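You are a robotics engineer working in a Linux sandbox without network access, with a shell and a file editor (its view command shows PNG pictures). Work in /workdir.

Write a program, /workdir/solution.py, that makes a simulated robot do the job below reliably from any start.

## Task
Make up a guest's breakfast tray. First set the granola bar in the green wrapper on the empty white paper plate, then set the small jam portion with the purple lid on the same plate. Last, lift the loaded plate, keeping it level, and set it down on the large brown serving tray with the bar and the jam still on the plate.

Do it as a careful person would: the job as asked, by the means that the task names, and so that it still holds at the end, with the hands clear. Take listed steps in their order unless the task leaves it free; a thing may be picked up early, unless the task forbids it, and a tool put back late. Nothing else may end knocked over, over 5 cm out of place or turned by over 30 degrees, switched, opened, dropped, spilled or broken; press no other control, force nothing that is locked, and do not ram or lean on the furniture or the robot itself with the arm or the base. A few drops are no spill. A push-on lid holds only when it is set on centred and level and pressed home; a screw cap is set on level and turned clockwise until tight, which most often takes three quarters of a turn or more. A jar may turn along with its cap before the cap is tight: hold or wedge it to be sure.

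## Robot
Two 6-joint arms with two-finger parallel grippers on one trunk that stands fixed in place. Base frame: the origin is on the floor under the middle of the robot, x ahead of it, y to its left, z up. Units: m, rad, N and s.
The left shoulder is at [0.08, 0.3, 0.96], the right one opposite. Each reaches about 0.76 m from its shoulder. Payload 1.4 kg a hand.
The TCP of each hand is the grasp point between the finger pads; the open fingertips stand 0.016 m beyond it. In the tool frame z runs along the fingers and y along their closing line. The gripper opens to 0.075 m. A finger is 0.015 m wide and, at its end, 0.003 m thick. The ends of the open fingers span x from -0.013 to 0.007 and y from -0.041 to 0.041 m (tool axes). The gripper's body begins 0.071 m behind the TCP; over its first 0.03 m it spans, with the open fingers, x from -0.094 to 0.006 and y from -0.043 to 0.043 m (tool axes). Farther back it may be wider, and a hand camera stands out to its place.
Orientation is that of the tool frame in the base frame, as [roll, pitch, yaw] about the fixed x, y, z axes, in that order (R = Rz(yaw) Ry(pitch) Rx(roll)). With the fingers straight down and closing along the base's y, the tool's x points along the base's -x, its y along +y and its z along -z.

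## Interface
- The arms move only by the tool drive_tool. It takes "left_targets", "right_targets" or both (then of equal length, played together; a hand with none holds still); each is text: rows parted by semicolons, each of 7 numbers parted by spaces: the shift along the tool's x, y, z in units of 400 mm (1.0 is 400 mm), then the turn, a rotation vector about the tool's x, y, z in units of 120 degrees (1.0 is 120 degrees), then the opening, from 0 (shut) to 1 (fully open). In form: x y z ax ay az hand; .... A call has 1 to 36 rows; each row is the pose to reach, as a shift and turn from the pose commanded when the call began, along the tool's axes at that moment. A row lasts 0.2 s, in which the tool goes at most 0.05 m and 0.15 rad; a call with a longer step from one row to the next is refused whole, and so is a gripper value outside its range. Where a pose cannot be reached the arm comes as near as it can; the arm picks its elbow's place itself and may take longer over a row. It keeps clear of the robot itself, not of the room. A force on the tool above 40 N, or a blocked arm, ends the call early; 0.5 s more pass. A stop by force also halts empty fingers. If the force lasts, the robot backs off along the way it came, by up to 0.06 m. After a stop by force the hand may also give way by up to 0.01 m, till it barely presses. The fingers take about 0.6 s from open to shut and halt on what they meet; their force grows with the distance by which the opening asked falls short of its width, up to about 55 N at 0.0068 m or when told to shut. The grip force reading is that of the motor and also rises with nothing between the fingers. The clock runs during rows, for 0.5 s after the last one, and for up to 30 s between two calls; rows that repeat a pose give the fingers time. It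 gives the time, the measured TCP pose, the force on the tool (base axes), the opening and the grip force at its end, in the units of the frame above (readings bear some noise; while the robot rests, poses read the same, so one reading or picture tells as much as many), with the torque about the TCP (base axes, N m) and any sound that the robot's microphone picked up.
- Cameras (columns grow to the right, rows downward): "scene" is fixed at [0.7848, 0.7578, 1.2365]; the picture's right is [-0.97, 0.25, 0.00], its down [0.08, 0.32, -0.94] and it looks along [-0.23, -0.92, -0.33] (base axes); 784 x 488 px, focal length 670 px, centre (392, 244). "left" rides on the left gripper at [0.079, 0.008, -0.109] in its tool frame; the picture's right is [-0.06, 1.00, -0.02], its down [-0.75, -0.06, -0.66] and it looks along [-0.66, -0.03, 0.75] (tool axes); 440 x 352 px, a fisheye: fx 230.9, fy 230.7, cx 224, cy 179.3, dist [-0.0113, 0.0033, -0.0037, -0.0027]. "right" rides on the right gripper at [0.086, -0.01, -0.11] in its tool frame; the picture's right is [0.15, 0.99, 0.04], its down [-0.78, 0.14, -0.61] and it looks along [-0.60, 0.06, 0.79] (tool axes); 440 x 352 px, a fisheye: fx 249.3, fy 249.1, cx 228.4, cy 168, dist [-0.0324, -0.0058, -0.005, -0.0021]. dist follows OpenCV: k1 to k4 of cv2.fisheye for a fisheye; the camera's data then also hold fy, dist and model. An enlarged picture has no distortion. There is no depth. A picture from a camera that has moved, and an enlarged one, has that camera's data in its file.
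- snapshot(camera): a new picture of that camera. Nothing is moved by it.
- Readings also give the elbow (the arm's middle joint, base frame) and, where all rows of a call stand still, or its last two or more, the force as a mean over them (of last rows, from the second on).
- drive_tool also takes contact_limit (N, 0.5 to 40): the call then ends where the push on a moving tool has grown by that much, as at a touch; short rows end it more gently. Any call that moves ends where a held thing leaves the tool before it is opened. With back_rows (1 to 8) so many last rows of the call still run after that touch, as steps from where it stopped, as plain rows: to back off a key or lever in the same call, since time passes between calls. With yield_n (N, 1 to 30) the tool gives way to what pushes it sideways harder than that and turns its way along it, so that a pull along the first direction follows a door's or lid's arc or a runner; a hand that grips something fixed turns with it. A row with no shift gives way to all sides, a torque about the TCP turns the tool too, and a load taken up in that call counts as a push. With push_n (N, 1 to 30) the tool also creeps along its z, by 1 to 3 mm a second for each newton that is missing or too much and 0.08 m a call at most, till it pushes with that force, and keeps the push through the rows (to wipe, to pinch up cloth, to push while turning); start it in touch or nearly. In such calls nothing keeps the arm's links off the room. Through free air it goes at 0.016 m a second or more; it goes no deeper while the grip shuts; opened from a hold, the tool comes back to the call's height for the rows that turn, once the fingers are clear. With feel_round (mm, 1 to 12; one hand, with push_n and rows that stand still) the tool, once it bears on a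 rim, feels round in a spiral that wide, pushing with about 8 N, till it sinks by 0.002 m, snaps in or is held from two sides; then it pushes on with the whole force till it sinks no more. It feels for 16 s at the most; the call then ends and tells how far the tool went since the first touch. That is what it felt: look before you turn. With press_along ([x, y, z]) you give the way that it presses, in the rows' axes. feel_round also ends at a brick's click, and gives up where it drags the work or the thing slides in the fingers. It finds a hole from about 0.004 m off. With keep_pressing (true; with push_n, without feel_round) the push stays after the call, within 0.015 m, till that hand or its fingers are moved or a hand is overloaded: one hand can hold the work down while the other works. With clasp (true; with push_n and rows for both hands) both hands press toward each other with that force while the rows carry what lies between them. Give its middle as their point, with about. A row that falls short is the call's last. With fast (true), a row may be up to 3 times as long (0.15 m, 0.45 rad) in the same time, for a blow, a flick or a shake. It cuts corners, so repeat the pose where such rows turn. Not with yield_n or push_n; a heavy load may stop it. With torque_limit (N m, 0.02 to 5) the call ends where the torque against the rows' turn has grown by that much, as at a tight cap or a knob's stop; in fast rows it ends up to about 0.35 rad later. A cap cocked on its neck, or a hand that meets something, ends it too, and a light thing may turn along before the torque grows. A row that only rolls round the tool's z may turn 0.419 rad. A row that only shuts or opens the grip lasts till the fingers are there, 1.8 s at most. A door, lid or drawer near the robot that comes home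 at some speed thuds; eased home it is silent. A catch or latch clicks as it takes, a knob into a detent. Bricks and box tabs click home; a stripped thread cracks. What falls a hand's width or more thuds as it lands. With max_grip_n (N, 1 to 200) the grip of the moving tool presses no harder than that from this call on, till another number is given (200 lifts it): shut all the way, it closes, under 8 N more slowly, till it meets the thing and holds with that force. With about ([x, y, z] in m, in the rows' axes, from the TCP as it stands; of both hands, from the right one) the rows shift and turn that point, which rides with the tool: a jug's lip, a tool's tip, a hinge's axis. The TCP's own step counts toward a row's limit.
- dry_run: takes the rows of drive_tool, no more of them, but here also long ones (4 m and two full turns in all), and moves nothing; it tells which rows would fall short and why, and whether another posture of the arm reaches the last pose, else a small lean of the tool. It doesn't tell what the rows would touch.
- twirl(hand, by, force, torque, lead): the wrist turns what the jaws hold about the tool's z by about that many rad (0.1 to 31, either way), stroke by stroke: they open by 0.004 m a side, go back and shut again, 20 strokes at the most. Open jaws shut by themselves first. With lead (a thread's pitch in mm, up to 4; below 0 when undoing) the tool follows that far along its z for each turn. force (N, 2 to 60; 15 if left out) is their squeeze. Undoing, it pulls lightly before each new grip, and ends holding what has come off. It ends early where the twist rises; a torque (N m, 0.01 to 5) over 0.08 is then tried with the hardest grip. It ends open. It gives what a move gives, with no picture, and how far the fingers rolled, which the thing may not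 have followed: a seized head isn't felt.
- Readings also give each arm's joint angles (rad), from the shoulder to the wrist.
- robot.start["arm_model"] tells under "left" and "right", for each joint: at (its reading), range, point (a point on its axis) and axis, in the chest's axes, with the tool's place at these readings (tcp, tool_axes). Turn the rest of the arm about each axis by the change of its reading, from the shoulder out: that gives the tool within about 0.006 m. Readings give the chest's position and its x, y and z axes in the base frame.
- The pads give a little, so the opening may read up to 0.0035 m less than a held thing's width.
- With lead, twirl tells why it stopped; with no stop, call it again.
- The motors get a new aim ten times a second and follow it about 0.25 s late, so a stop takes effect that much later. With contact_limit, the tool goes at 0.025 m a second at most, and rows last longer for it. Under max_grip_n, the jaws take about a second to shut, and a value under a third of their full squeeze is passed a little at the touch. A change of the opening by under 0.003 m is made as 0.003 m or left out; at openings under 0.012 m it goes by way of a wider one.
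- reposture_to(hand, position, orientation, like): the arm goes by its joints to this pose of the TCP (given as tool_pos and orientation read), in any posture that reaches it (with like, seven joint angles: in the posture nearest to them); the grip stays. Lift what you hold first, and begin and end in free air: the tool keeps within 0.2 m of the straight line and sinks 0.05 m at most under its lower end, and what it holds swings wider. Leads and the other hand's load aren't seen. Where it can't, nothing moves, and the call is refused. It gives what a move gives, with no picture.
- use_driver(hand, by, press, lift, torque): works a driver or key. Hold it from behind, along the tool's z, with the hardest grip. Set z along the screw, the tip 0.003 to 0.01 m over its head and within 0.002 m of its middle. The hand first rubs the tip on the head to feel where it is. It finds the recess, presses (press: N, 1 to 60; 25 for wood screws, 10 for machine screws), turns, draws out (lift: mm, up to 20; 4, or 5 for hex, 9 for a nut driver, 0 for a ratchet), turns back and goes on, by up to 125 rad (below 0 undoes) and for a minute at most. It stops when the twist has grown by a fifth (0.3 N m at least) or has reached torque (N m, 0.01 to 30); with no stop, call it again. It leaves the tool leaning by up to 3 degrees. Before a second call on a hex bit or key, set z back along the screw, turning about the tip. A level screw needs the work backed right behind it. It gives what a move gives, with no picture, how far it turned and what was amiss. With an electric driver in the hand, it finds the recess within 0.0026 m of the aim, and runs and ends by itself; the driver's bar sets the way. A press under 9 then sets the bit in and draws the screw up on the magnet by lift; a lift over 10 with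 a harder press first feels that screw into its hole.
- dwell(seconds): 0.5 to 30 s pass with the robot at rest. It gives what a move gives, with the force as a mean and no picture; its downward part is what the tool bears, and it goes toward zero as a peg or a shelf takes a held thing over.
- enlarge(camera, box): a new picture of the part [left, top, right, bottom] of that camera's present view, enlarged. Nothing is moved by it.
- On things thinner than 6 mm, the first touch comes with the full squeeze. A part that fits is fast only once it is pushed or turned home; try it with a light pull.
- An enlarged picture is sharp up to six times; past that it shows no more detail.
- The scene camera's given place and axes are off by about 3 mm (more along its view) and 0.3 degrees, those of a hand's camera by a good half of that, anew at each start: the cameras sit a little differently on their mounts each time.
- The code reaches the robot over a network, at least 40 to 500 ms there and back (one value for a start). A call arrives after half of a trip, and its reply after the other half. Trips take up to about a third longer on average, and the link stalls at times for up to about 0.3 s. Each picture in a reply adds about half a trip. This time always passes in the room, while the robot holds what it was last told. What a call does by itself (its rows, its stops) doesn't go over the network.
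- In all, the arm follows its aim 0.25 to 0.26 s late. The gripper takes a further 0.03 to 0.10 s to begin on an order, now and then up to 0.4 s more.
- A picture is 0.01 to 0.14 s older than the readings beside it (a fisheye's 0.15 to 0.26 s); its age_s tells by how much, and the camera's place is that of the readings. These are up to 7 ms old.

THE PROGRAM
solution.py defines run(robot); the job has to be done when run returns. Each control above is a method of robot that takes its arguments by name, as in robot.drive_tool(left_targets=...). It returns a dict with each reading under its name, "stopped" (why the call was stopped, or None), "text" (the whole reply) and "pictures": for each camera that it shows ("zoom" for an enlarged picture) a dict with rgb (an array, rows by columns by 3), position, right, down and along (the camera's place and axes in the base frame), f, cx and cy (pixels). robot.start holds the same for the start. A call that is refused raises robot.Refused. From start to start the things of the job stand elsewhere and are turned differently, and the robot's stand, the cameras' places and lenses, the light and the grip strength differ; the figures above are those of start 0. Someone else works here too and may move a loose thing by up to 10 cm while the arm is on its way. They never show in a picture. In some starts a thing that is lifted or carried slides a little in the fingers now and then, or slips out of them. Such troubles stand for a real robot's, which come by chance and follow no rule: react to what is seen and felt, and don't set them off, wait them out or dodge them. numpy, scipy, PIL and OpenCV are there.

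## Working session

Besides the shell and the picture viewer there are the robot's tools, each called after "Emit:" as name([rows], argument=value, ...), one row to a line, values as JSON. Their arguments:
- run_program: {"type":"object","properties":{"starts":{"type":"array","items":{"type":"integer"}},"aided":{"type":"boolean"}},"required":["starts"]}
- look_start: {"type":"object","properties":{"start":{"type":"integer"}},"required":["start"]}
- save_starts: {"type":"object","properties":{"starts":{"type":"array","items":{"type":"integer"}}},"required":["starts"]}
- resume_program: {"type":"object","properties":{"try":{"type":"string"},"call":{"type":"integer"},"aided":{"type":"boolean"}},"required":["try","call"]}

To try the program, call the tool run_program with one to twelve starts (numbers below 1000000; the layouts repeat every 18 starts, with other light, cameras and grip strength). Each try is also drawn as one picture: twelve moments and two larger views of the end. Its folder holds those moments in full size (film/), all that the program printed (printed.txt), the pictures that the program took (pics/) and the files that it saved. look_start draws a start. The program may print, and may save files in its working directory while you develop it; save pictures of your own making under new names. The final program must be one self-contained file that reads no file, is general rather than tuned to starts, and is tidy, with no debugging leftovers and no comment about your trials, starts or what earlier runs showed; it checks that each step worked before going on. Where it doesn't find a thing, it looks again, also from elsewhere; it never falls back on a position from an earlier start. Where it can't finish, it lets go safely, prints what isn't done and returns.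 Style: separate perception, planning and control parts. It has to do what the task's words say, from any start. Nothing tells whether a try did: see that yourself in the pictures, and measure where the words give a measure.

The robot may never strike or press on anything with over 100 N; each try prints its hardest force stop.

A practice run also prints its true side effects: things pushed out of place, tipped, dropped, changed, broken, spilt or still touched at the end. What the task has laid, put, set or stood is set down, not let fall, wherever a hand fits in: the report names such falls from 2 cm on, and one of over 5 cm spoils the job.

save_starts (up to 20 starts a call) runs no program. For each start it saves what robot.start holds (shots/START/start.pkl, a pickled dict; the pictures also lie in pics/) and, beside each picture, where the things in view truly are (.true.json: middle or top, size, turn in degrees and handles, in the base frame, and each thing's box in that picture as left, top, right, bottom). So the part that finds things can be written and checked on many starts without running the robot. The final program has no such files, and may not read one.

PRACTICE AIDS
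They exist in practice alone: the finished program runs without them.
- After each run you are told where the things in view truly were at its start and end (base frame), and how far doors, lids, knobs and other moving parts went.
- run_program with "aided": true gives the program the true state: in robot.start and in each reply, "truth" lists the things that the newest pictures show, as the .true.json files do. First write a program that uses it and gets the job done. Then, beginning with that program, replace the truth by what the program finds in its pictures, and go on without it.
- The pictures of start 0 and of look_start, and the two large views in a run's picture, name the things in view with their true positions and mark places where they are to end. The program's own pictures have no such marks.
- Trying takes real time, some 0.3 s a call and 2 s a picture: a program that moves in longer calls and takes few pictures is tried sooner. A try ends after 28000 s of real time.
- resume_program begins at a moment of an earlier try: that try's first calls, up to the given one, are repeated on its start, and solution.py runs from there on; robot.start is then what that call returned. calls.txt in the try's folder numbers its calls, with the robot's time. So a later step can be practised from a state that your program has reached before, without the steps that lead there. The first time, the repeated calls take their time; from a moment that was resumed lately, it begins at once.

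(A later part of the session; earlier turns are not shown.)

```bash
cd /workdir/dev && cat src/f_task.py
```

```text
# ======================================================================================
# The job
# ======================================================================================

ATTEMPTS = 16           # at handling a thing, in the whole job
LOOKS = 7               # on one approach
IN_THE_WAY = 0.012      # a hand that touches this much too high has come down on something else
PINCHED_RIM = 0.0012    # the least opening that the fingers read with the plate between them
PINCH_SINK = 0.005


class Unfinished(Exception):
    """A step of the job cannot be done."""


class Job:
    def __init__(self, robot):
        self.robot = robot
        self.world = world = World(robot.start["chest position"][2])
        self.arms = [Arm(robot, side, world) for side in ("left", "right")]
        self.scene = Eye("scene", [0.3 * DEG, 0.3 * DEG, 0.015])
        self.steps = [(world.bar, world.plate), (world.jam, world.plate), (world.plate, world.tray)]
        self.steps_done = 0
        self.hindered = set()       # food that has met something on its way down to the plate
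        self.last_arm = self.tray_in_scene = None

    def carry_out(self):
        """Work on the first step that is not seen to hold, till all of them are."""
        self.survey()
        attempts = 0
        while self.steps_done < len(self.steps):
            thing, dish = self.steps[self.steps_done]
            arm = self.locate(thing, dish)
            built_upon = any(self.world.lies_on(*step) for step in self.steps[self.steps_done + 1:])
            if self.world.lies_on(thing, dish, wholly=not built_upon):
                self.steps_done += 1
                continue
            attempts += 1
            if attempts > ATTEMPTS:
                raise Unfinished(f"the {thing.name} does not get onto the {dish.name}")
            trace("==", thing.name, arm.side)  #DBG
            if thing is self.world.plate:
                self.serve(arm)
            else:
                self.load(arm, thing)
            self.steps_done, self.last_arm = 0, arm
            for arm in self.arms:
                arm.seen.clear()

    def give_up(self):
        """Set down whatever is held, and take the hands away."""
        for arm in self.arms:
            with suppress(self.robot.Refused):
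                if arm.holds(PINCHED_RIM):
                    arm.touch_down(arm.pose.shifted(-0.015 * UP))
                    self.draw_out(arm)
                self.stand_back(arm)

    # ---- looking ----

    def look_from_scene(self, wanted, ignored=()):
        view = View(self.robot.snapshot(camera="scene")["pictures"]["scene"])
        return self.world.read(view, self.scene, np.array([*WORK_MIDDLE, self.world.counter]), wanted, ignored)

    def survey(self):
        """A first look from the scene camera. The size of the dishes in it tells how high the counter is."""
        world = self.world
        for thing in self.look_from_scene([world.plate, world.tray]):
            thing.state[Z] -= self.scene.error[2]
        world.counter -= self.scene.error[2]
        self.scene.error[2] = 0

    def watch_tray(self, follow):
        """Note where the scene camera sees the tray; if asked, follow a move made since that note."""
        world, tray = self.world, self.world.tray
        believed = tray.state.copy()
        now = tray.state if self.look_from_scene([tray], [world.plate, *world.food]) else None
        if not follow:
            self.tray_in_scene = now
        elif now is not None and self.tray_in_scene is not None:
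            moved = now - self.tray_in_scene
            trace("tray moved", moved)  #DBG
            if span(moved) > 0.03:
                believed[[X, Y, YAW]] += moved[[X, Y, YAW]]
                self.tray_in_scene = now
        tray.state = believed

    def hand_view(self, arm, grasp=None):
        """A picture from a hand's camera, with the gripper and what it holds marked as being in the way."""
        view = View(self.robot.snapshot(camera=arm.side)["pictures"][arm.side])
        for part in (*finger_points(FINGER, arm.width), PALM):
            view.hide(arm.reading(part))
        if grasp:
            view.hide((arm.reading @ grasp.held)(grasp.corners * [1.1, 1, 1]))
        return view

    def look(self, arm, wanted, ignored=(), grasp=None):
        """Update the world from a hand's camera. Gives the things seen."""
        arm.eye.age(np.abs(arm.joints - arm.joints_at_last_look).max())
        arm.joints_at_last_look = arm.joints
        return self.world.read(self.hand_view(arm, grasp), arm.eye, arm.reading.p, wanted, ignored)

    def stand_back(self, arm, yaw=0.0):
        """Take an empty hand up to its lookout."""
        lookout = arm.plan.lookout(yaw)
        if arm.pose.distance(lookout) > 0.04:
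            arm.rise(self.world.counter + 0.1)
            arm.travel(lookout, RIM_OPENING)

    def find(self, arm, things):
        """Look out for things with one hand, from several places if need be. Tells whether all were seen."""
        for swing in np.array([0, 20, -20, 45, -45]) * DEG:
            missing = things - arm.seen
            if not missing:
                break
            for other in set(self.arms) - {arm}:
                self.stand_back(other)
            places = [thing.place for thing in missing if thing.state is not None] or [np.array([*WORK_MIDDLE, 0])]
            self.stand_back(arm, np.clip(arm.plan.outward(np.mean(places, axis=0)) + swing, -55 * DEG, 55 * DEG))
            beneath = {dish for thing, dish in self.steps if self.world.lies_on(thing, dish)}
            arm.seen |= self.look(arm, missing | beneath)
        return things <= arm.seen

    def locate(self, thing, dish):
        """Find a thing and the dish that it is to go on. Gives the arm to take it there."""
        pair = {thing, dish}

        def stretch(arm):
            return max((span(t.place - arm.kinematics.base) for t in pair if t.state is not None), default=0)

        checking = self.world.lies_on(thing, dish)
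        for arm in sorted(self.arms, key=lambda arm: 0 if checking and arm is self.last_arm else stretch(arm)):
            if self.find(arm, pair):
                nearest = min(self.arms, key=stretch)
                return nearest if not self.world.lies_on(thing, dish) and self.find(nearest, pair) else arm
        unseen = [t.name for t in (thing, dish) if not all(t in arm.seen for arm in self.arms)]
        raise Unfinished("cannot find the " + " or the ".join(unseen))

    # ---- the food ----

    def load(self, arm, food):
        """Set a piece of food on the plate; or, where it lies too far off or askew for that, make it lie handier."""
        grasp = self.close_in(arm, food)
        if grasp is None:
            return
        if grasp.opening == 0:
            self.draw_nearer(arm, food, grasp)
        elif self.pick_up(arm, grasp):
            trace("== put", food.name)  #DBG
            self.set_down(arm, food, grasp)

    def close_in(self, arm, food):
        """Bring the fingers just over a piece of food, under the hand's camera. Gives the grasp, or None."""
        grasp, distance, doubted = arm.plan.approach(food), 1, None
        for _ in range(LOOKS):
            if grasp is None or distance > 2:
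                break
            aim = grasp.pose
            stand_off = aim.shifted((0.02 + 0.04 * distance) * UP - 0.045 * distance * aim.R[:, 2] * [1, 1, 0])
            arm.rise(stand_off.p[2] - 0.01)
            arm.move(stand_off, opening=grasp.opening)
            if food not in self.look(arm, [food]):
                distance += 1
                continue
            grasp = arm.plan.approach(food, grasp)
            if grasp is None or span(grasp.pose.p - aim.p) > 0.02 or grasp.pose.distance(aim) > 0.06:
                continue
            hover = grasp.pose.shifted(0.024 * UP)
            arm.move(hover, STEADY, grasp.opening)
            arm.settle(hover, 0.004)
            seen_twice = doubted is not None and span(food.place - doubted) < 0.01
            if seen_twice or Reader(self.hand_view(arm), arm.eye, arm.reading.p, self.world.counter).still_there(food):
                return grasp
            doubted = food.place.copy()
        return None

    def draw_nearer(self, arm, food, grasp):
        """Slide a piece of food along with the fingertips hooked over it."""
        way = arm.plan.drag(food, grasp)
        arm.touch_down(grasp.pose, press=0.006)
        closeup(self.robot, arm.pose.p, "press")  #DBG
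        arm.drive(arm.command.shifted(way), GENTLE)
        arm.drive(arm.command.shifted(0.03 * UP - 0.012 * unit(way)), GENTLE)
        closeup(self.robot, arm.pose.p, "drawn")  #DBG

    def pick_up(self, arm, grasp):
        """Feel down to what the food lies on, grip it lightly and lift it. Tells whether it is held."""
        higher = arm.touch_down(grasp.pose)
        if higher > IN_THE_WAY:
            return False
        closeup(self.robot, arm.pose.p, "down")  #DBG
        arm.eye.error[2] -= higher
        arm.grip(0, FOOD_GRIP)
        width = grasp.size[1]
        gripped = abs(arm.width - width) < 0.012
        if gripped and arm.carry(arm.plan.carried(grasp.pose, grasp), GENTLE) and arm.holds(width / 2):
            closeup(self.robot, arm.pose.p, "held")  #DBG
            return True
        arm.grip(grasp.opening)
        return False

    def set_down(self, arm, food, grasp):
        """Set held food on the plate, and let go.

        It is set aside for a new look instead if the hold will not do, or the first time that it touches too high.
        """
        will_do = grasp.firm or self.world.lies_on(food, self.world.plate)
        goal = self.carry_to_plate(arm, food, grasp) if will_do else None
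        if goal and self.lower(arm, grasp, goal) > IN_THE_WAY and food not in self.hindered:
            self.hindered.add(food)
            arm.carry(arm.plan.carried(arm.pose, grasp), GENTLE)
            goal = None
        if goal is None:
            self.lower(arm, grasp, arm.plan.set_aside(food, grasp))
        if arm.holds(grasp.size[1] / 2):
            closeup(self.robot, arm.pose.p, "set")  #DBG
            arm.grip(arm.width + RELEASE)
        food.state[:2] = (arm.pose @ grasp.held).p[:2]
        food.state[YAW] += rotvec(arm.pose.R @ grasp.pose.R.T)[2]

    def carry_to_plate(self, arm, food, grasp):
        """Carry held food low to the plate and look where that is now. Gives the pose to set it down, or None."""
        goal = arm.plan.set_down(food, grasp)
        for _ in range(3):
            aim = goal
            if aim is None or not arm.carry(arm.plan.short_of(aim, grasp)):
                break
            self.look(arm, [self.world.plate], [food], grasp)
            goal = arm.plan.set_down(food, grasp, aim)
            if goal and span(goal.p - aim.p) < 0.03:
                break
        return goal

    def lower(self, arm, grasp, goal):
        """Lower held food till it touches, unless it has slipped out. Gives how much too high it came to rest."""
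        if arm.holds(grasp.size[1] / 2) and arm.carry(arm.plan.carried(goal, grasp)):
            arm.move(goal.shifted(0.02 * UP), GENTLE)
            arm.settle(goal.shifted(0.02 * UP), 0.004)
        return arm.touch_down(goal) if arm.holds(grasp.size[1] / 2) else 0

    # ---- the plate ----

    def serve(self, arm):
        """Take the loaded plate by its rim and set it on the tray."""
        self.watch_tray(follow=False)
        grip = self.face_plate(arm)
        if grip:
            self.pinch_rim(arm, *grip)
            if arm.holds(PINCHED_RIM):
                trace("== put plate")  #DBG
                self.put_plate(arm, arm.pose.inverse() @ self.world.plate.pose)
            self.draw_out(arm)

    def face_plate(self, arm):
        """Bring the open fingers down before the plate's rim. Gives the pose for the grip and the way in, or None."""
        world = self.world
        grip, close, doubted = arm.plan.rim_grip(), False, False
        for _ in range(LOOKS):
            if grip is None:
                break
            aim, inward = grip
            stand_off = aim.shifted(0.02 * UP - 0.04 * inward if close else 0.08 * UP - 0.06 * inward)
            arm.rise(stand_off.p[2])
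            arm.move(stand_off, STEADY if close else BRISK, RIM_OPENING)
            if world.plate in self.look(arm, [world.plate], ignored=world.food):
                grip = arm.plan.rim_grip(aim.R)
                steady = grip is not None and span(grip[0].p - aim.p) < 0.015
                if steady and close:
                    return grip
                close, doubted = steady, doubted and steady
            elif not close:
                break
            elif doubted:       # it has just been seen again from higher up, and had not moved
                return grip
            else:
                close, doubted = False, True
        return None

    def pinch_rim(self, arm, pose, inward):
        """Slide the fingers over the rim and shut them by small steps.

        The hand sinks as they shut, but the lower finger meets the rim first: the upper one would tip the plate.
        """
        arm.move(pose.shifted(0.002 * UP - 0.028 * inward), GENTLE)
        arm.settle(pose.shifted(0.001 * UP - 0.026 * inward), 0.002)
        arm.drive(arm.command.shifted(pose.p - arm.pose.p - 0.003 * UP), GENTLE)
        trace("miss", (arm.pose.p - pose.p) * 1e3)  #DBG
        closeup(self.robot, arm.pose.p + 0.04 * inward, "in")  #DBG
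        for opening in (0.018, 0.011, 0.007, 0.0035):
            too_high = arm.pose.p[2] - (pose.p[2] - PINCH_SINK)
            arm.drive(arm.command.shifted(-0.6 * too_high * UP), GENTLE, opening, max_grip_n=PLATE_GRIP)
        arm.grip(0, PLATE_GRIP)
        arm.firm_up()
        closeup(self.robot, arm.pose.p + 0.04 * inward, "shut")  #DBG

    def put_plate(self, arm, held):
        """Lift the pinched plate, carry it level and low to the tray, and set it down there.

        `held` is its pose in tool axes.
        """
        source, goal, arrived = arm.pose, None, False
        for _ in range(2 * LOOKS):
            self.watch_tray(follow=True)
            aim, goal = goal, arm.plan.landing(held, goal) or source
            carried, landed = way_down(goal)
            if arrived and span(goal.p - aim.p) < 0.02:
                closeup(self.robot, (arm.pose @ held).p, "over", 0.25)  #DBG
                arm.move(landed.shifted(0.016 * UP), GENTLE)
                break
            arrived = arm.carry_pinched(carried)
            arm.firm_up()
            if not arm.holds(PINCHED_RIM):
                break
            held = self.world.read_held_plate(self.hand_view(arm), arm.reading, held)
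            trace("held", held.p, held.R[:, 2])  #DBG
        if arm.holds(PINCHED_RIM):
            arm.touch_down(goal)
        self.world.carry_plate(arm.pose(held.p))
        closeup(self.robot, arm.pose.p, "landed")  #DBG

    def draw_out(self, arm):
        """Open the fingers, raise the wrist over any rim behind them, and draw them back."""
        tip, along = arm.command(0.016 * UP), arm.command.R[:, 2]
        arm.grip(arm.width + 0.0185)
        arm.drive(arm.command.dipped(10 * DEG, tip).shifted(0.004 * UP), GENTLE)
        arm.drive(arm.command.shifted(-0.04 * along), GENTLE)
        closeup(self.robot, arm.pose.p, "out")  #DBG


def run(robot):
    job = Job(robot)
    try:
        job.carry_out()
        print("Done: the plate stands on the tray with the granola bar and the jam on it.")
    except (Unfinished, robot.Refused) as trouble:
        job.give_up()
        print(f"Stopped: {trouble}.")
        for thing, dish in job.steps[job.steps_done:]:
            print(f"Not done, or not seen to be: the {thing.name} on the {dish.name}.")
```

```bash
cd /workdir/dev && cat src/a_geometry.py src/b_perception.py
```

```text
"""Set the granola bar and the jam on the paper plate, then the plate on the serving tray.

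The arms' readings are off by several degrees, so every approach is guided by the hand's own
camera: the outlines of the things in a picture tell where the hand truly is against them.
"""
from contextlib import suppress
from dataclasses import dataclass, replace
from itertools import product

import cv2
import numpy as np
from scipy.optimize import least_squares
from scipy.spatial.transform import Rotation

# ======================================================================================
# Geometry
# ======================================================================================

AHEAD, LEFT, UP = np.eye(3)
FINGERS_DOWN = np.diag([-1.0, 1.0, -1.0])
DEG = np.pi / 180


def turn(vector):
    """Rotation matrix of a rotation vector (or a stack of them)."""
    return Rotation.from_rotvec(vector).as_matrix()


def rotvec(matrix):
    return Rotation.from_matrix(matrix).as_rotvec()


def angle_between(axes, others):
    return np.linalg.norm(rotvec(axes.T @ others), axis=-1)


def unit(v):
    return v / (np.linalg.norm(v, axis=-1, keepdims=True) + 1e-12)


def heading(angle):
    return np.stack([np.cos(angle), np.sin(angle), np.zeros(np.shape(angle))], axis=-1)


def bearing(v):
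    return np.arctan2(v[1], v[0])


def span(v):
    """Level length of a vector."""
    return np.hypot(v[..., 0], v[..., 1])


def wrap(angle, period=2 * np.pi):
    return (angle + period / 2) % period - period / 2


@dataclass
class Pose:
    """A rigid frame: its origin and its axes as columns."""
    p: np.ndarray
    R: np.ndarray

    def __call__(self, points):
        return np.asarray(points) @ self.R.T + self.p

    def __matmul__(self, other):
        return Pose(self(other.p), self.R @ other.R)

    def inverse(self):
        return Pose(-self.R.T @ self.p, self.R.T)

    def shifted(self, by):
        return Pose(self.p + by, self.R)

    def dipped(self, angle, pivot):
        """The pose turned about a point so that its z axis points lower by this angle."""
        dip = turn(angle * unit(np.cross(UP, self.R[:, 2])))
        return Pose(pivot + dip @ (self.p - pivot), dip @ self.R)

    def distance(self, other):
        """How far apart two poses are; a turn counts by the arc of a short lever."""
        return max(np.linalg.norm(other.p - self.p), 0.33 * angle_between(self.R, other.R))

    def toward(self, other, part):
        return Pose(self.p + part * (other.p - self.p),
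                    self.R @ turn(part * rotvec(self.R.T @ other.R)))


class Kinematics:
    """Closed-form model of one arm: a swivel, three parallel hinges and a two-joint wrist."""
    JOINTS = [0, 1, 3, 4, 5, 6]

    def __init__(self, start, side):
        model, chest = start["arm_model"][side], np.array(start["chest position"])
        self.rest = np.array(model["at"])[self.JOINTS]
        self.limits = np.array(model["range"])[self.JOINTS]
        self.points = np.array(model["point"])[self.JOINTS] + chest
        self.axes = unit(np.array(model["axis"])[self.JOINTS])
        self.tool = Pose(np.array(model["tcp"]) + chest, turn(rotvec(np.array(model["tool_axes"]).T)))
        self.base = self.points[0]
        points, axes = self.points, self.axes
        wrist = points[4] + axes[4] * ((points[5] - points[4]) @ axes[4])
        self.wrist = self.tool.inverse()(wrist)
        self.links = np.linalg.norm(np.diff([*points[1:4], wrist], axis=0), axis=1)
        along = self.tool.R[:, 2]
        self.signs = np.sign([axes[0, 2], 1, 1, 1, axes[4] @ np.cross(along, axes[1]), axes[5] @ along])
        self.zero = np.zeros(6)
        self.zero = self.rest - self.solve(self.tool.p, self.tool.R)[0]

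    def solve(self, p, R):
        """Joint angles for tool poses (stacks allowed), and the reach that is left to spare."""
        upper, fore, hand = self.links
        wrist = p + R @ self.wrist - self.base
        swivel = np.arctan2(wrist[..., 1], wrist[..., 0])
        local = turn(-swivel[..., None] * UP) @ R
        slope = np.arctan2(local[..., 0, 2], local[..., 2, 2]) % (2 * np.pi)
        out = span(wrist) - hand * np.sin(slope) - span(self.points[1] - self.base)
        high = wrist[..., 2] - hand * np.cos(slope) - (self.points[1] - self.base)[2]
        reach = np.hypot(out, high)
        elbow = np.arccos(np.clip((reach ** 2 - upper ** 2 - fore ** 2) / (2 * upper * fore), -1, 1))
        shoulder = np.arctan2(out, high) - np.arctan2(fore * np.sin(elbow), upper + fore * np.cos(elbow))
        pin = np.sin(slope)[..., None] * local[..., 2, :] - np.cos(slope)[..., None] * local[..., 0, :]
        angles = np.stack([swivel, shoulder, elbow, slope - shoulder - elbow,
                           np.arcsin(np.clip(local[..., 1, 2], -1, 1)),
                           np.arctan2(pin[..., 1], -pin[..., 0])], axis=-1)
        return self.zero + self.signs * angles, upper + fore - reach

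    def slack(self, p, R):
        """About how many metres the poses lie inside what the arm can do (below 0: outside)."""
        angles, spare = self.solve(p, R)
        room = np.minimum(angles - self.limits[:, 0], self.limits[:, 1] - angles).min(axis=-1)
        return np.minimum(spare, 0.15 * room)


# The gripper, in tool axes. A finger's corners are given with y counted from its inner face.
FULL_OPENING = 0.075
FINGERTIP = np.array([[x, y, 0.016] for x in (-0.004, 0.007) for y in (0, 0.003)])
FINGER = np.array([*FINGERTIP, [0.007, 0, -0.06], [0.007, 0.028, -0.06], [0.007, 0.028, -0.047],
                   [-0.05, 0.028, -0.05], [-0.06, 0, -0.06]])
PALM = np.array(list(product((-0.094, 0.008), (-0.055, 0.055), (-0.05, -0.13))))


def finger_points(corners, width):
    """These corners on both fingers at the given opening, one array a finger."""
    return [(corners + LEFT * width / 2) * [1, side, 1] for side in (1, -1)]


# ======================================================================================
# Perception
# ======================================================================================

PLATE_RADIUS, PLATE_WELL, PLATE_HEIGHT, PLATE_FLOOR = 0.1075, 0.074, 0.017, 0.006
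TRAY_SIZE, TRAY_WALL, TRAY_FLOOR = np.array([0.4, 0.3, 0.018]), 0.014, 0.008
BAR_SIZE = np.array([0.109, 0.034, 0.0155])
JAM_SIZE = np.array([0.0505, 0.037, 0.014])
RING = 60
FAINT, BOLD = 0.003, 0.025      # edges on white and others: change of brightness, as a share per pixel
CLEAR = 0.7                     # the share of an edge in view that shows when it is found beyond doubt
UNSEEN = 0.2                    # what a hidden stretch of an edge counts for
REVERSED = 0.7                  # and one whose shading is the other way round, as on white against white


def plate_shape():
    """The plate's rim."""
    return np.array([PLATE_RADIUS * heading(k * 2 * np.pi / RING) + PLATE_HEIGHT * UP for k in range(RING)])


def tray_shape(corner=0.025):
    """The tray's rim, then its foot."""
    ring = []
    for k, signs in enumerate([(1, 1, 2), (-1, 1, 2), (-1, -1, 2), (1, -1, 2)]):
        centre = (TRAY_SIZE / 2 - [corner, corner, 0]) * signs
        ring += [centre + corner * heading(a * DEG) for a in np.linspace(90 * k, 90 * k + 90, 7)]
    ring = np.array(ring + ring[:1])
    way = np.r_[0, np.cumsum(span(np.diff(ring, axis=0)))]
    even = np.linspace(0, way[-1], RING, endpoint=False)
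    rim = np.stack([np.interp(even, way, ring[:, k]) for k in range(3)], axis=1)
    return np.concatenate([rim, rim * [*(1 - 2 * TRAY_WALL / TRAY_SIZE[:2]), 0]])


def bar_shape(rounding=0.007):
    ball = unit(np.array([d for d in product((0, 0.45, 1), repeat=3) if max(d) == 1]))
    corner = BAR_SIZE / 2 - rounding + rounding * ball
    return np.concatenate([corner * signs for signs in product((-1, 1), repeat=3)]) + UP * BAR_SIZE / 2


def jam_shape():
    return np.array([JAM_SIZE * [x, y, 1] for x in (-0.5, 0.5) for y in (-0.5, 0.5)])


X, Y, Z, YAW, SCALE, TILT_X, TILT_Y = range(7)


def placed(shape, state):
    """A shape's points in the base frame, for one state or a stack of them."""
    state = np.asarray(state)
    tilt = np.stack([state[..., TILT_X], state[..., TILT_Y], 0 * state[..., X]], axis=-1)
    axes = turn(tilt) @ turn(state[..., YAW, None] * UP)
    return state[..., None, :3] + state[..., SCALE, None, None] * (shape @ np.swapaxes(axes, -1, -2))


class View:
    """One picture with its camera."""
    BINS = 24

    def __init__(self, picture):
        self.data = picture
        self.rgb = picture["rgb"].astype(np.float32)
        self.size = np.array(self.rgb.shape[1::-1])
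        self.camera = Pose(np.array(picture["position"]),
                           np.array([picture[k] for k in ("right", "down", "along")]).T)
        self.focal = np.array([picture["f"], picture.get("fy", picture["f"])])
        self.centre = np.array([picture["cx"], picture["cy"]])
        self.fisheye = picture.get("model") == "fisheye"
        self.hidden = np.ones(self.rgb.shape[:2], np.uint8)
        self.hidden[3:-3, 3:-3] = 0
        if self.fisheye:
            unlit = (cv2.blur(self.rgb.max(axis=2), (5, 5)) < 9).astype(np.uint8)
            self.hidden |= cv2.dilate(unlit, np.ones((13, 13), np.uint8))
        self.burnt = cv2.erode(cv2.blur(self.rgb.min(axis=2), (3, 3)), np.ones((5, 5), np.uint8)) > 249
        self.brightness = np.log(cv2.GaussianBlur(self.rgb.mean(axis=2), (0, 0), 1.0) + 20)
        self.edge_maps = {}

    def project(self, points):
        d = (points - self.camera.p) @ self.camera.R
        off = span(d) + 1e-9
        angle = np.arctan2(off, d[..., 2])
        if self.fisheye:
            radius = angle * np.polyval([*self.data["dist"][::-1], 1], np.minimum(angle, 1.2) ** 2)
        else:
            radius = np.tan(np.minimum(angle, 1.4))
        return self.centre + self.focal * d[..., :2] * (radius / off)[..., None]

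    def rays(self, pixels):
        """Unit directions (base frame) through these pixels."""
        flat = (np.asarray(pixels, float) - self.centre) / self.focal
        radius = span(flat) + 1e-9
        if self.fisheye:
            table = np.linspace(0, 1.2, 100)
            angle = np.interp(radius, table * np.polyval([*self.data["dist"][::-1], 1], table ** 2), table)
        else:
            angle = np.arctan(radius)
        sideways = flat * (np.sin(angle) / radius)[..., None]
        return np.concatenate([sideways, np.cos(angle)[..., None]], axis=-1) @ self.camera.R.T

    def index(self, pixels):
        whole = np.clip(np.rint(pixels), 0, self.size - 1).astype(int)
        return whole[..., 1], whole[..., 0]

    def shows(self, pixels):
        return self.hidden[self.index(pixels)] == 0

    def shows_edges(self, pixels):
        return self.shows(pixels) & ~self.burnt[self.index(pixels)]

    def hide(self, points, margin=5):
        """Mark the picture of a convex body as covering what lies behind it."""
        hull = cv2.convexHull(np.rint(self.project(points)).astype(np.int32))
        cv2.fillConvexPoly(self.hidden, hull, 1)
        cv2.polylines(self.hidden, [hull], True, 1, 2 * margin)

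    def sharp_falls(self, way, faintest):
        """How clearly the picture darkens in a sharp step along a direction, and against it.

        Soft shadows do not count, and faint steps only where the picture is about white.
        """
        normal, tangent = heading(way)[:2], heading(way + np.pi / 2)[:2]
        offsets = np.stack(np.meshgrid(*[np.arange(-7, 8)] * 2), axis=-1)
        streak = np.exp(-(offsets @ normal / 0.7) ** 2 - (offsets @ tangent / 4) ** 2)
        fall = np.stack(np.gradient(cv2.filter2D(-self.brightness, -1, streak / streak.sum()))[::-1], axis=-1)
        across = fall @ normal
        step = np.rint(4 * normal[::-1]).astype(int)
        beside = (np.roll(across, step, (0, 1)) + np.roll(across, -step, (0, 1))) / 2
        sharp = np.clip(np.abs(across) - np.sign(across) * beside, 0, np.abs(across))
        darkness = np.quantile(self.brightness, 0.95) - self.brightness
        needed = np.clip(FAINT * np.exp(3 * darkness), faintest, BOLD)
        clear = sharp ** 2 / (sharp ** 2 + needed ** 2) * (unit(fall) @ normal) ** 16
        return clear * (across > 0), clear * (across < 0)

    def edges(self, spread, faintest):
        """For each direction, how clearly the picture darkens that way within `spread` pixels."""
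        if (spread, faintest) not in self.edge_maps:
            if spread == 0:
                halves = [self.sharp_falls(k * 2 * np.pi / self.BINS, faintest) for k in range(self.BINS // 2)]
                maps = np.concatenate(list(zip(*halves)))
            else:
                disc = cv2.getStructuringElement(cv2.MORPH_ELLIPSE, (2 * spread + 1,) * 2)
                maps = [cv2.GaussianBlur(cv2.dilate(cv2.GaussianBlur(m, (0, 0), 1.2), disc), (0, 0), spread / 2)
                        for m in self.edges(0, faintest)]
            self.edge_maps[spread, faintest] = np.array(maps, np.float32)
        return self.edge_maps[spread, faintest]


def outward(ring):
    """Outward normals of closed rings of pixels."""
    along = unit(np.roll(ring, -1, axis=-2) - np.roll(ring, 1, axis=-2))
    normals = along[..., ::-1] * [1, -1]
    facing = (normals * (ring - ring.mean(axis=-2, keepdims=True))).sum(axis=(-1, -2), keepdims=True)
    return normals * np.sign(facing)


def silhouette(pixels):
    """The outer edge of one ring of pixels, or of two rings that lie one over the other."""
    upper, lower = pixels[..., :RING, :], pixels[..., RING:, :]
    if not lower.size:
        return upper
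    return np.where(((lower - upper) * outward(upper)).sum(axis=-1, keepdims=True) > 0, lower, upper)


def ring_score(view, ring, polarity, spread):
    """The share of a ring that runs along edges: darker outside (polarity 1) or inside (-1)."""
    normals = polarity * outward(ring)
    bins = np.rint(np.arctan2(normals[..., 1], normals[..., 0]) * view.BINS / (2 * np.pi)).astype(int)
    edges = view.edges(spread, FAINT if polarity > 0 else BOLD)
    due, reversed_ = (edges[((bins + k) % view.BINS, *view.index(ring))] for k in (0, view.BINS // 2))
    along_edge = np.maximum(due, REVERSED * (polarity > 0) * reversed_)
    return np.where(view.shows_edges(ring), along_edge, UNSEEN).mean(axis=-1)


def best_guess(score, unknowns, tries):
    """The z, taken as about standard normal, with the best score(z, spread): coarse to fine, by sampling."""
    random = np.random.default_rng(0)
    guesses = random.normal(size=(tries, unknowns)) * random.uniform(0.4, 1.3, (tries, 1))
    for spread, keep in ((8, 100), (8, 60), (4, 40), (4, 30), (2, 25), (2, 20), (1, 15), (1, 15), (0, 15), (0, 15)):
        best = guesses[np.argsort(0.002 * (guesses ** 2).sum(axis=1) - score(guesses, spread))[:keep]]
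        a, b, c = best[random.integers(keep, size=(3, 700))]
        jitter = (spread + 1) * 10 ** random.uniform(-3, -1.5, (700, 1)) * random.normal(size=a.shape)
        guesses = np.concatenate([best, a + np.maximum(random.uniform(-0.3, 0.8, (700, 1)), 0) * (b - c) + jitter])
    return guesses[0]


class EdgeMatch:
    """Points of a brightness edge that lie near a ring of pixels."""
    NOISE = 1.5

    def __init__(self, view, ring, polarity, reach):
        self.normals = outward(ring)
        steps = np.arange(-reach - 1, reach + 1.01, 0.25)
        tangents = self.normals[:, ::-1] * [-1, 1]
        grid = ring[:, None] + steps[:, None] * self.normals[:, None]
        profile = np.mean([cv2.remap(view.brightness, (grid + k * tangents[:, None]).astype(np.float32), None,
                                     cv2.INTER_CUBIC) for k in range(-3, 4)], axis=0)
        fall = polarity * (profile[:, :-8] - profile[:, 8:]) / 2
        fall = np.maximum(fall, -REVERSED ** 2 * (polarity > 0) * fall)
        peak = fall.argmax(axis=1)
        self.pixels = ring + steps[4:-4][peak, None] * self.normals
        self.used = ((peak > 0) & (peak < fall.shape[1] - 1) & (fall.max(axis=1) > FAINT)
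                     & view.shows(self.pixels) & view.shows(ring))

    def errors(self, pixels):
        return ((silhouette(pixels) - self.pixels) * self.normals).sum(axis=1)[self.used]


class PatchMatch:
    """The convex outline of a patch of colour, as its extent in each of many directions."""
    NOISE = 3.0
    WAYS = np.array([heading(a * DEG)[:2] for a in range(0, 360, 10)])

    def __init__(self, view, outline):
        self.outline = outline
        extent = outline @ self.WAYS.T
        self.extent = extent.max(axis=0)
        covered = cv2.dilate(view.hidden, np.ones((5, 5), np.uint8))[view.index(outline)] > 0
        self.used = ~((extent > self.extent - 0.5) & covered[:, None]).any(axis=0)
        self.middle = (outline.min(axis=0) + outline.max(axis=0)) / 2

    def errors(self, pixels):
        """Where the patch runs into something that hides it, the thing may reach farther."""
        beyond = (pixels @ self.WAYS.T).max(axis=0) - self.extent
        return np.where(self.used, beyond, np.minimum(beyond, 0))

    def mean_error(self, pixels):
        return np.abs(self.errors(pixels)).sum() / self.used.sum()


def colour_patches(view, colour, white):
    """Outlines of the green or purple patches in a picture, given the counter's colour in it."""
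    rgb = cv2.GaussianBlur(view.rgb, (0, 0), 0.7) / white
    red, green, blue = np.moveaxis(rgb, 2, 0)
    if colour == "green":
        tint = green - np.maximum(red, blue)
        sure = tint > 0.03 + 0.16 * green
    else:
        tint = (0.4 * red + 0.6 * blue) - green
        balanced = (red - green > 0.3 * (blue - green)) & (blue - green > 0.55 * (red - green))
        sure = (tint > 0.03 + 0.09 * green) & balanced
    sure = cv2.morphologyEx((sure & (view.hidden == 0)).astype(np.uint8), cv2.MORPH_CLOSE, np.ones((5, 5), np.uint8))
    count, labels, boxes, _ = cv2.connectedComponentsWithStats(sure)
    patches = []
    for label in 1 + np.argsort(-boxes[1:, 4])[:8]:
        left, top, wide, tall, area = boxes[label]
        if area < 20:
            break
        window = np.s_[max(top - 4, 0):top + tall + 4, max(left - 4, 0):left + wide + 4]
        core = (labels[window] == label).astype(np.uint8)
        cue = tint[window] / (rgb[window].mean(axis=2) + 0.6)
        level = 0.4 * np.median(cue[core > 0])
        cue = cue * cv2.dilate(core, np.ones((5, 5), np.uint8))
        fine = cv2.resize(cue.astype(np.float32), None, fx=4, fy=4, interpolation=cv2.INTER_LINEAR) > level
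        hull = cv2.convexHull(cv2.findNonZero(fine.astype(np.uint8)))[:, 0]
        patches.append(PatchMatch(view, (hull - 1.5) / 4 + [window[1].start, window[0].start]))
    return [patch for patch in patches if patch.used.mean() > 0.4]
```

```bash
cd /workdir/dev && cat src/c_world.py
```

```text
@dataclass(eq=False)
class Thing:
    """A thing of the job. Dishes are told by their edge's polarity, food by its colour."""
    name: str
    shape: np.ndarray
    size: np.ndarray
    polarity: int = 0
    colour: str = ""
    scale_doubt: float = 0.005
    state: np.ndarray = None

    @property
    def place(self):
        """The middle of its foot."""
        return self.state[:3]

    @property
    def pose(self):
        return Pose(self.place, turn([*self.state[TILT_X:], 0]) @ turn(self.state[YAW] * UP))


class Eye:
    """A camera, with an estimate of how it is tilted (about x and y) and raised against its readings."""

    def __init__(self, name, doubt):
        self.name, self.error, self.doubt = name, np.zeros(3), np.diag(np.square(doubt))

    def truly(self, pose):
        return Pose(pose.p + self.error[2] * UP, turn(self.error * [1, 1, 0]) @ pose.R)

    def as_read(self, pose):
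        return Pose(pose.p - self.error[2] * UP, turn(self.error * [-1, -1, 0]) @ pose.R)

    def age(self, joint_travel):
        """The error drifts as the arm changes its posture."""
        self.doubt = self.doubt + np.diag(np.square([0.9 * DEG, 0.9 * DEG, 0.005])) * min(0.1 + joint_travel, 2)


@dataclass
class Sighting:
    """A thing in one picture: its expected state, the doubt about that, and what the picture says."""
    thing: Thing
    expected: np.ndarray
    doubt: np.ndarray
    state: np.ndarray
    match: object = None


class Reader:
    """Finds things in one view, together with the error of the camera that took it."""

    def __init__(self, view, eye, pivot, counter):
        self.view, self.eye, self.pivot = view, eye, pivot
        self.root = np.linalg.cholesky(eye.doubt)
        self.error, self.doubt, self.misfit, self.found = eye.error, eye.doubt, 0.0, []
        self.white = self.counter_colour(counter)

    def counter_colour(self, height):
        """The colour that the white counter has in this picture."""
        grid = WORK_MIDDLE + WORK_HALF * np.array(list(product(np.linspace(-0.4, 1, 20), np.linspace(-1, 1, 60))))
        pixels = self.pixels(np.c_[grid, np.full(len(grid), height)], self.error)
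        pixels = pixels[self.view.shows(pixels)]
        colours = self.view.rgb[self.view.index(pixels)] if len(pixels) > 20 else self.view.rgb.reshape(-1, 3)
        light = colours.min(axis=1)
        return np.median(colours[light >= np.median(light)], axis=0) + 1

    def pixels(self, points, error):
        raised = error[..., None, 2:] * UP
        return self.view.project((points - self.pivot - raised) @ turn(error * [1, 1, 0]) + self.pivot)

    def outline(self, sighting, error):
        return self.pixels(placed(sighting.thing.shape, sighting.state), error)

    def on_level(self, pixels, height):
        """Where the rays through these pixels meet a level plane."""
        tilt = turn(self.error * [1, 1, 0])
        origin = self.pivot + tilt @ (self.view.camera.p - self.pivot) + self.error[2] * UP
        rays = self.view.rays(pixels) @ tilt.T
        return origin + rays * (height - origin[2]) / np.minimum(rays[..., 2:], -1e-3)

    def adjust(self, sightings, error):
        """Fit the sightings' states and the camera's error. Gives that error, its doubt and the misfit."""
        free = [s.doubt > 0 for s in sightings]

        def residuals(z):
            error, parts = self.eye.error + self.root @ z[:3], [z]
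            for s, mask, part in zip(sightings, free, np.split(z[3:], np.cumsum(np.sum(free, axis=1)))):
                s.state = s.expected.copy()
                s.state[mask] += s.doubt[mask] * part
                off = s.match.errors(self.outline(s, error))
                parts.append(off / s.match.NOISE / (1 + (2 * off / s.match.NOISE) ** 2) ** 0.25)
            return np.concatenate(parts)

        guess = [np.linalg.solve(self.root, error - self.eye.error)]
        guess += [(s.state - s.expected)[mask] / s.doubt[mask] for s, mask in zip(sightings, free)]
        fit = least_squares(residuals, np.concatenate(guess), method="lm", xtol=1e-5, ftol=1e-5)
        residuals(fit.x)
        doubt = self.root @ np.linalg.inv(fit.jac.T @ fit.jac)[:3, :3] @ self.root.T
        return self.eye.error + self.root @ fit.x[:3], doubt, fit.cost

    def find_dish(self, thing, plan):
        """Go through the steps of a search till a dish's edge is found clearly, else take the best find.

        The farther a find lies from where the dish was, the clearer it has to be.
        """
        finds = []
        for expected, doubt, tries in plan:
            sighting, misfit, shown, traced = self.trace_dish(thing, expected, doubt, tries)
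            moved = 0.11 if thing.state is None else span(sighting.state - thing.state)
            merit = traced - max(0.22, 0.35 * shown) - np.interp(moved, [0.02, 0.11, 0.16], [0, 0.08, 0.3])
            trace(thing.name, "shown", shown, "traced", traced, "merit", merit, sighting.state[:2])  #DBG
            if merit > 0:
                finds.append((merit, sighting, misfit))
                if traced > CLEAR * shown:
                    break
        return self.accept_best(finds)

    def trace_dish(self, thing, expected, doubt, tries):
        """Fit a dish's edge around its expected state.

        Gives the sighting, its misfit, and the shares of that edge that could show and that do.
        """
        view, spread = self.view, np.diag(doubt)[doubt > 0]

        def unpack(z):
            return expected + z[..., 3:] @ spread, self.error + z[..., :3] @ np.linalg.cholesky(self.doubt).T

        def score(z, blur):
            state, error = unpack(z)
            ring = silhouette(self.pixels(placed(thing.shape, state), error))
            spokes = ring - ring.mean(axis=1, keepdims=True)
            inner, outer, radii = ring - 0.15 * spokes, ring + 0.15 * spokes, span(spokes)
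            inside, outside = whiteness[view.index(inner)], whiteness[view.index(outer)]
            shade = inside if thing.polarity > 0 else (1 - inside) * outside
            right_shade = np.where(view.shows(inner), 0.4 + 0.6 * shade, 1).mean(axis=1)
            not_edge_on = np.interp(radii.min(axis=1) / radii.max(axis=1), [0.05, 0.2], [0, 1])
            return ring_score(view, ring, thing.polarity, blur) * right_shade * not_edge_on * in_work_area(state)

        whiteness = np.interp((view.rgb / self.white).min(axis=2), [0.4, 0.9], [0, 1])
        state, error = unpack(best_guess(score, 3 + len(spread), tries))
        sighting = Sighting(thing, expected, doubt, state)
        for reach in (3, 2):
            sighting.match = EdgeMatch(view, silhouette(self.outline(sighting, error)), thing.polarity, reach)
            error, _, misfit = self.adjust([sighting], error)
        ring = silhouette(self.outline(sighting, error))
        traced = ring_score(view, ring, thing.polarity, 0) - UNSEEN * (1 - view.shows(ring).mean())
        return sighting, misfit, view.shows_edges(ring).mean(), traced

    def still_there(self, food):
        """Whether a patch of its colour covers about the outline that a piece of food should have."""
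        outline = self.pixels(placed(food.shape, food.state), self.error)
        offs = [patch.mean_error(outline) for patch in colour_patches(self.view, food.colour, self.white)]
        trace("still there?", np.array(offs))  #DBG
        return min(offs, default=np.inf) < 10

    def follow_patch(self, thing, colour, doubt):
        """Move a thing, within this doubt, onto the largest patch of a colour, if its outline then fits that."""
        for patch in colour_patches(self.view, colour, self.white)[:1]:
            sighting = Sighting(thing, thing.state, doubt, thing.state, patch)
            error, _, misfit = self.adjust([sighting], self.error)
            trace("follow misfit", misfit, "off", patch.mean_error(self.outline(sighting, error)))  #DBG
            if misfit < 8 and patch.mean_error(self.outline(sighting, error)) < 1.5:
                thing.state = sighting.state

    def find_food(self, thing, resting):
        """Look for a colour patch of the thing's size and shape; resting(thing, place) is how it would lie there.

        A partly hidden patch fits many poses; the more of it is hidden, the more the last known one is favoured.
        """
        finds = []
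        for patch in colour_patches(self.view, thing.colour, self.white):
            top = resting(thing, self.pivot)[0][Z] + 0.8 * thing.size[2]
            place = self.on_level(patch.middle, top)
            if not in_work_area(place):
                continue
            footprint = self.on_level(patch.outline, top)[:, :2].astype(np.float32)
            _, (one, other), angle = cv2.minAreaRect(footprint)
            if not 0.5 < max(one, other) / thing.size[0] < 4:
                continue
            guesses = [(place, yaw * DEG, 1, 0) for yaw in (angle, angle + 90)]
            if thing.state is not None and not patch.used.all():
                guesses.append((thing.place, thing.state[YAW], 0.1, 5 * (1 - patch.used.mean())))
            for spot, yaw, freedom, favour in guesses:
                state, doubt = resting(thing, spot)
                state[YAW] = yaw
                doubt[[X, Y, YAW]] *= freedom
                sighting = Sighting(thing, state, doubt, state, patch)
                error, _, misfit = self.adjust([sighting], self.error)
                off = patch.mean_error(self.outline(sighting, error))
                trace(thing.name, place, "misfit", misfit, "off", off, np.ptp(patch.outline, axis=0))  #DBG
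                if misfit < 15 and off < 0.5 + 0.02 * np.ptp(patch.outline, axis=0).max():
                    finds.append((favour - misfit, sighting, misfit))
        return self.accept_best(finds)

    def accept_best(self, finds):
        """Of several finds of one thing (merit, sighting, misfit), add the best that agrees with the others."""
        return any(self.accept(sighting, misfit) for _, sighting, misfit in sorted(finds, key=lambda f: -f[0]))

    def accept(self, sighting, misfit_alone):
        """Add a sighting, if it agrees with the others on where the counter is."""
        error, doubt, misfit = self.adjust([*self.found, sighting], self.error)
        trace(sighting.thing.name, "accept?", misfit - self.misfit - misfit_alone, "alone", misfit_alone)  #DBG
        if misfit > self.misfit + misfit_alone + 15:
            return False
        self.found.append(sighting)
        self.error, self.doubt, self.misfit = error, doubt, misfit
        return True

    def commit(self):
        """Fit all that was found at once, and keep the result. Gives the things seen."""
        if self.found:
            self.eye.error, self.eye.doubt, _ = self.adjust(self.found, self.error)
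        for s in self.found:
            s.thing.state = s.state
            if any(other.thing.polarity for other in self.found):
                s.thing.scale_doubt = min(s.thing.scale_doubt, 0.025)
        return {s.thing for s in self.found}


WORK_MIDDLE, WORK_HALF = np.array([0.62, 0.0]), np.array([0.28, 0.68])


def in_work_area(place):
    return (np.abs(place[..., :2] - WORK_MIDDLE) < WORK_HALF).all(axis=-1)


class World:
    """What is known of the counter and the four things on it."""

    def __init__(self, shoulder_height):
        self.plate = Thing("plate", plate_shape(), np.array([2 * PLATE_RADIUS] * 2 + [PLATE_HEIGHT]), polarity=1)
        self.tray = Thing("tray", tray_shape(), TRAY_SIZE, polarity=-1, scale_doubt=0.01)
        self.bar = Thing("granola bar", bar_shape(), BAR_SIZE, colour="green", scale_doubt=0.02)
        self.jam = Thing("jam portion", jam_shape(), JAM_SIZE, colour="purple", scale_doubt=0.06)
        self.food = [self.bar, self.jam]
        self.counter = shoulder_height - 0.1

    def ground(self, points, dishes=None):
        """The height of what lies under these points: counter, tray or plate."""
        height = np.full(points.shape[:-1], self.counter)
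        for dish in (self.tray, self.plate) if dishes is None else dishes:
            if dish.state is None:
                continue
            inset = self.inset(dish, points)
            wall, floor = (PLATE_RADIUS - PLATE_WELL, PLATE_FLOOR) if dish is self.plate else (TRAY_WALL, TRAY_FLOOR)
            top = dish.place[2] + np.interp(inset, [0, wall], [dish.size[2], floor])
            height = np.where(inset >= 0, np.maximum(top, height), height)
        return height

    def inset(self, thing, points):
        """How far inside a thing's edge these points lie, seen from above."""
        local = (points - thing.place) @ turn(thing.state[YAW] * UP)
        if thing is self.plate:
            return PLATE_RADIUS - span(local)
        beyond = np.abs(local[..., :2]) - thing.state[SCALE] * thing.size[:2] / 2
        return -span(np.maximum(beyond, 0)) - np.minimum(beyond.max(axis=-1), 0)

    def lies_on(self, thing, dish, wholly=False):
        """Whether a thing is known to lie on a dish. Food may jut over the rim, unless `wholly` is asked."""
        if thing.state is None or dish.state is None:
            return False
        if wholly or thing is self.plate:
            return self.inset(dish, placed(thing.shape, thing.state)).min() > -0.003
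        return self.inset(dish, thing.place) > 0.014

    def resting(self, food, place):
        """The state of a piece of food that lies at this place, and the doubt about it."""
        height = float(self.ground(place))
        scale = 1.0 if food.state is None or food is self.bar else food.state[SCALE]
        on_dish = height > self.counter
        lift, tilt = (0.003, 3 * DEG) if on_dish else (0.001, 0)
        return (np.array([*place[:2], height, 0, scale, 0, 0]),
                np.array([0.1, 0.1, lift, 1, food.scale_doubt, tilt, tilt]))

    def load_of(self, dish):
        return [food for food in self.food if self.lies_on(food, dish)]

    def carry_plate(self, place):
        """Take it that the plate has come to this place, with its load."""
        by = place - self.plate.place
        for thing in (*self.load_of(self.plate), self.plate):
            thing.state[:3] += by

    def search_plan(self, dish, thorough):
        """Where to look for a dish, nearest first: expected state, doubt and number of samples."""
        turns, lift, tilt = dish is self.tray, 0, 0
        if dish.state is not None:
            last = np.array([*dish.place[:2], self.counter, dish.state[YAW], 1, 0, 0])
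            if dish is self.plate and self.lies_on(dish, self.tray):
                last[Z], lift, tilt = self.counter + TRAY_FLOOR, 0.002, DEG
            elif dish is self.plate and self.tray.state is not None and self.inset(self.tray, dish.place) > -0.094:
                last[Z], lift, tilt = self.counter + TRAY_FLOOR, 0.008, 5 * DEG
            yield last, np.array([0.015, 0.015, lift, 0.05 * turns, dish.scale_doubt, tilt, tilt]), 3000
            if thorough:
                yield last, np.array([0.07, 0.07, lift, 0.3 * turns, dish.scale_doubt, tilt, tilt]), 25000
        if thorough:
            anywhere = np.array([*WORK_MIDDLE, self.counter, 0, 1, 0, 0])
            doubt = np.array([*0.6 * WORK_HALF, 0, 1.5 * turns, dish.scale_doubt, 0, 0])
            yield anywhere, doubt, 40000

    def read(self, view, eye, pivot, wanted, ignored=()):
        """Update the things that this view shows; those wanted are sought everywhere. Gives those seen."""
        reader = Reader(view, eye, pivot, self.counter)
        riders = {food: food.place - self.plate.place for food in self.load_of(self.plate)}
        for dish in [self.plate] + [self.tray] * (self.tray in wanted):
            if dish not in ignored and reader.find_dish(dish, self.search_plan(dish, dish in wanted)):
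                dish.state = reader.found[-1].state
        for food in self.food:
            if food in riders:
                food.state[:3] = self.plate.place + riders[food]
            if food not in ignored:
                reader.find_food(food, self.resting)
        seen = reader.commit()
        record(self, reader, wanted, ignored, None)  #DBG
        return seen

    def read_held_plate(self, view, hand, held):
        """The plate's pose in tool axes: `held`, unless it is seen to have sagged, swivelled or slid in the pinch.

        The bar on it tells that roughly, and its rim closely, where that shows against what lies behind it.
        """
        closing = hand.R[:, 1] * np.sign(hand.R[2, 1])
        tilt = np.arccos(closing[2]) * unit(np.cross(UP, closing))
        pinch = replace(self.plate, state=np.array([*hand.p, 0, 1, *tilt[:2]]))
        in_pinch = pinch.pose.inverse() @ hand @ held
        reader = Reader(view, Eye("hand", [0.2 * DEG, 0.2 * DEG, 0.001]), hand.p, self.counter)
        pinch.shape = (in_pinch @ self.plate.pose.inverse())(placed(self.bar.shape, self.bar.state))
        reader.follow_patch(pinch, self.bar.colour, np.array([0.006, 0.006, 0.002, 9 * DEG, 0, 5 * DEG, 5 * DEG]))
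        trace("by bar", (hand.inverse() @ pinch.pose @ in_pinch).R[:, 2])  #DBG
        pinch.shape = in_pinch(self.plate.shape)
        doubt = np.array([0.004, 0.004, 0.003, 9 * DEG, 0, 2 * DEG, 2 * DEG])
        sighting, _, shown, traced = reader.trace_dish(pinch, pinch.state, doubt, 8000)
        if traced > max(CLEAR * shown, 0.36):
            pinch.state = sighting.state
        sighting.state = pinch.state; reader.found = [sighting]; trace("held shown", shown, "traced", traced); record(self, reader, [], [], (hand.p, hand.R, held.p, held.R))  #DBG
        return hand.inverse() @ pinch.pose @ in_pinch
```

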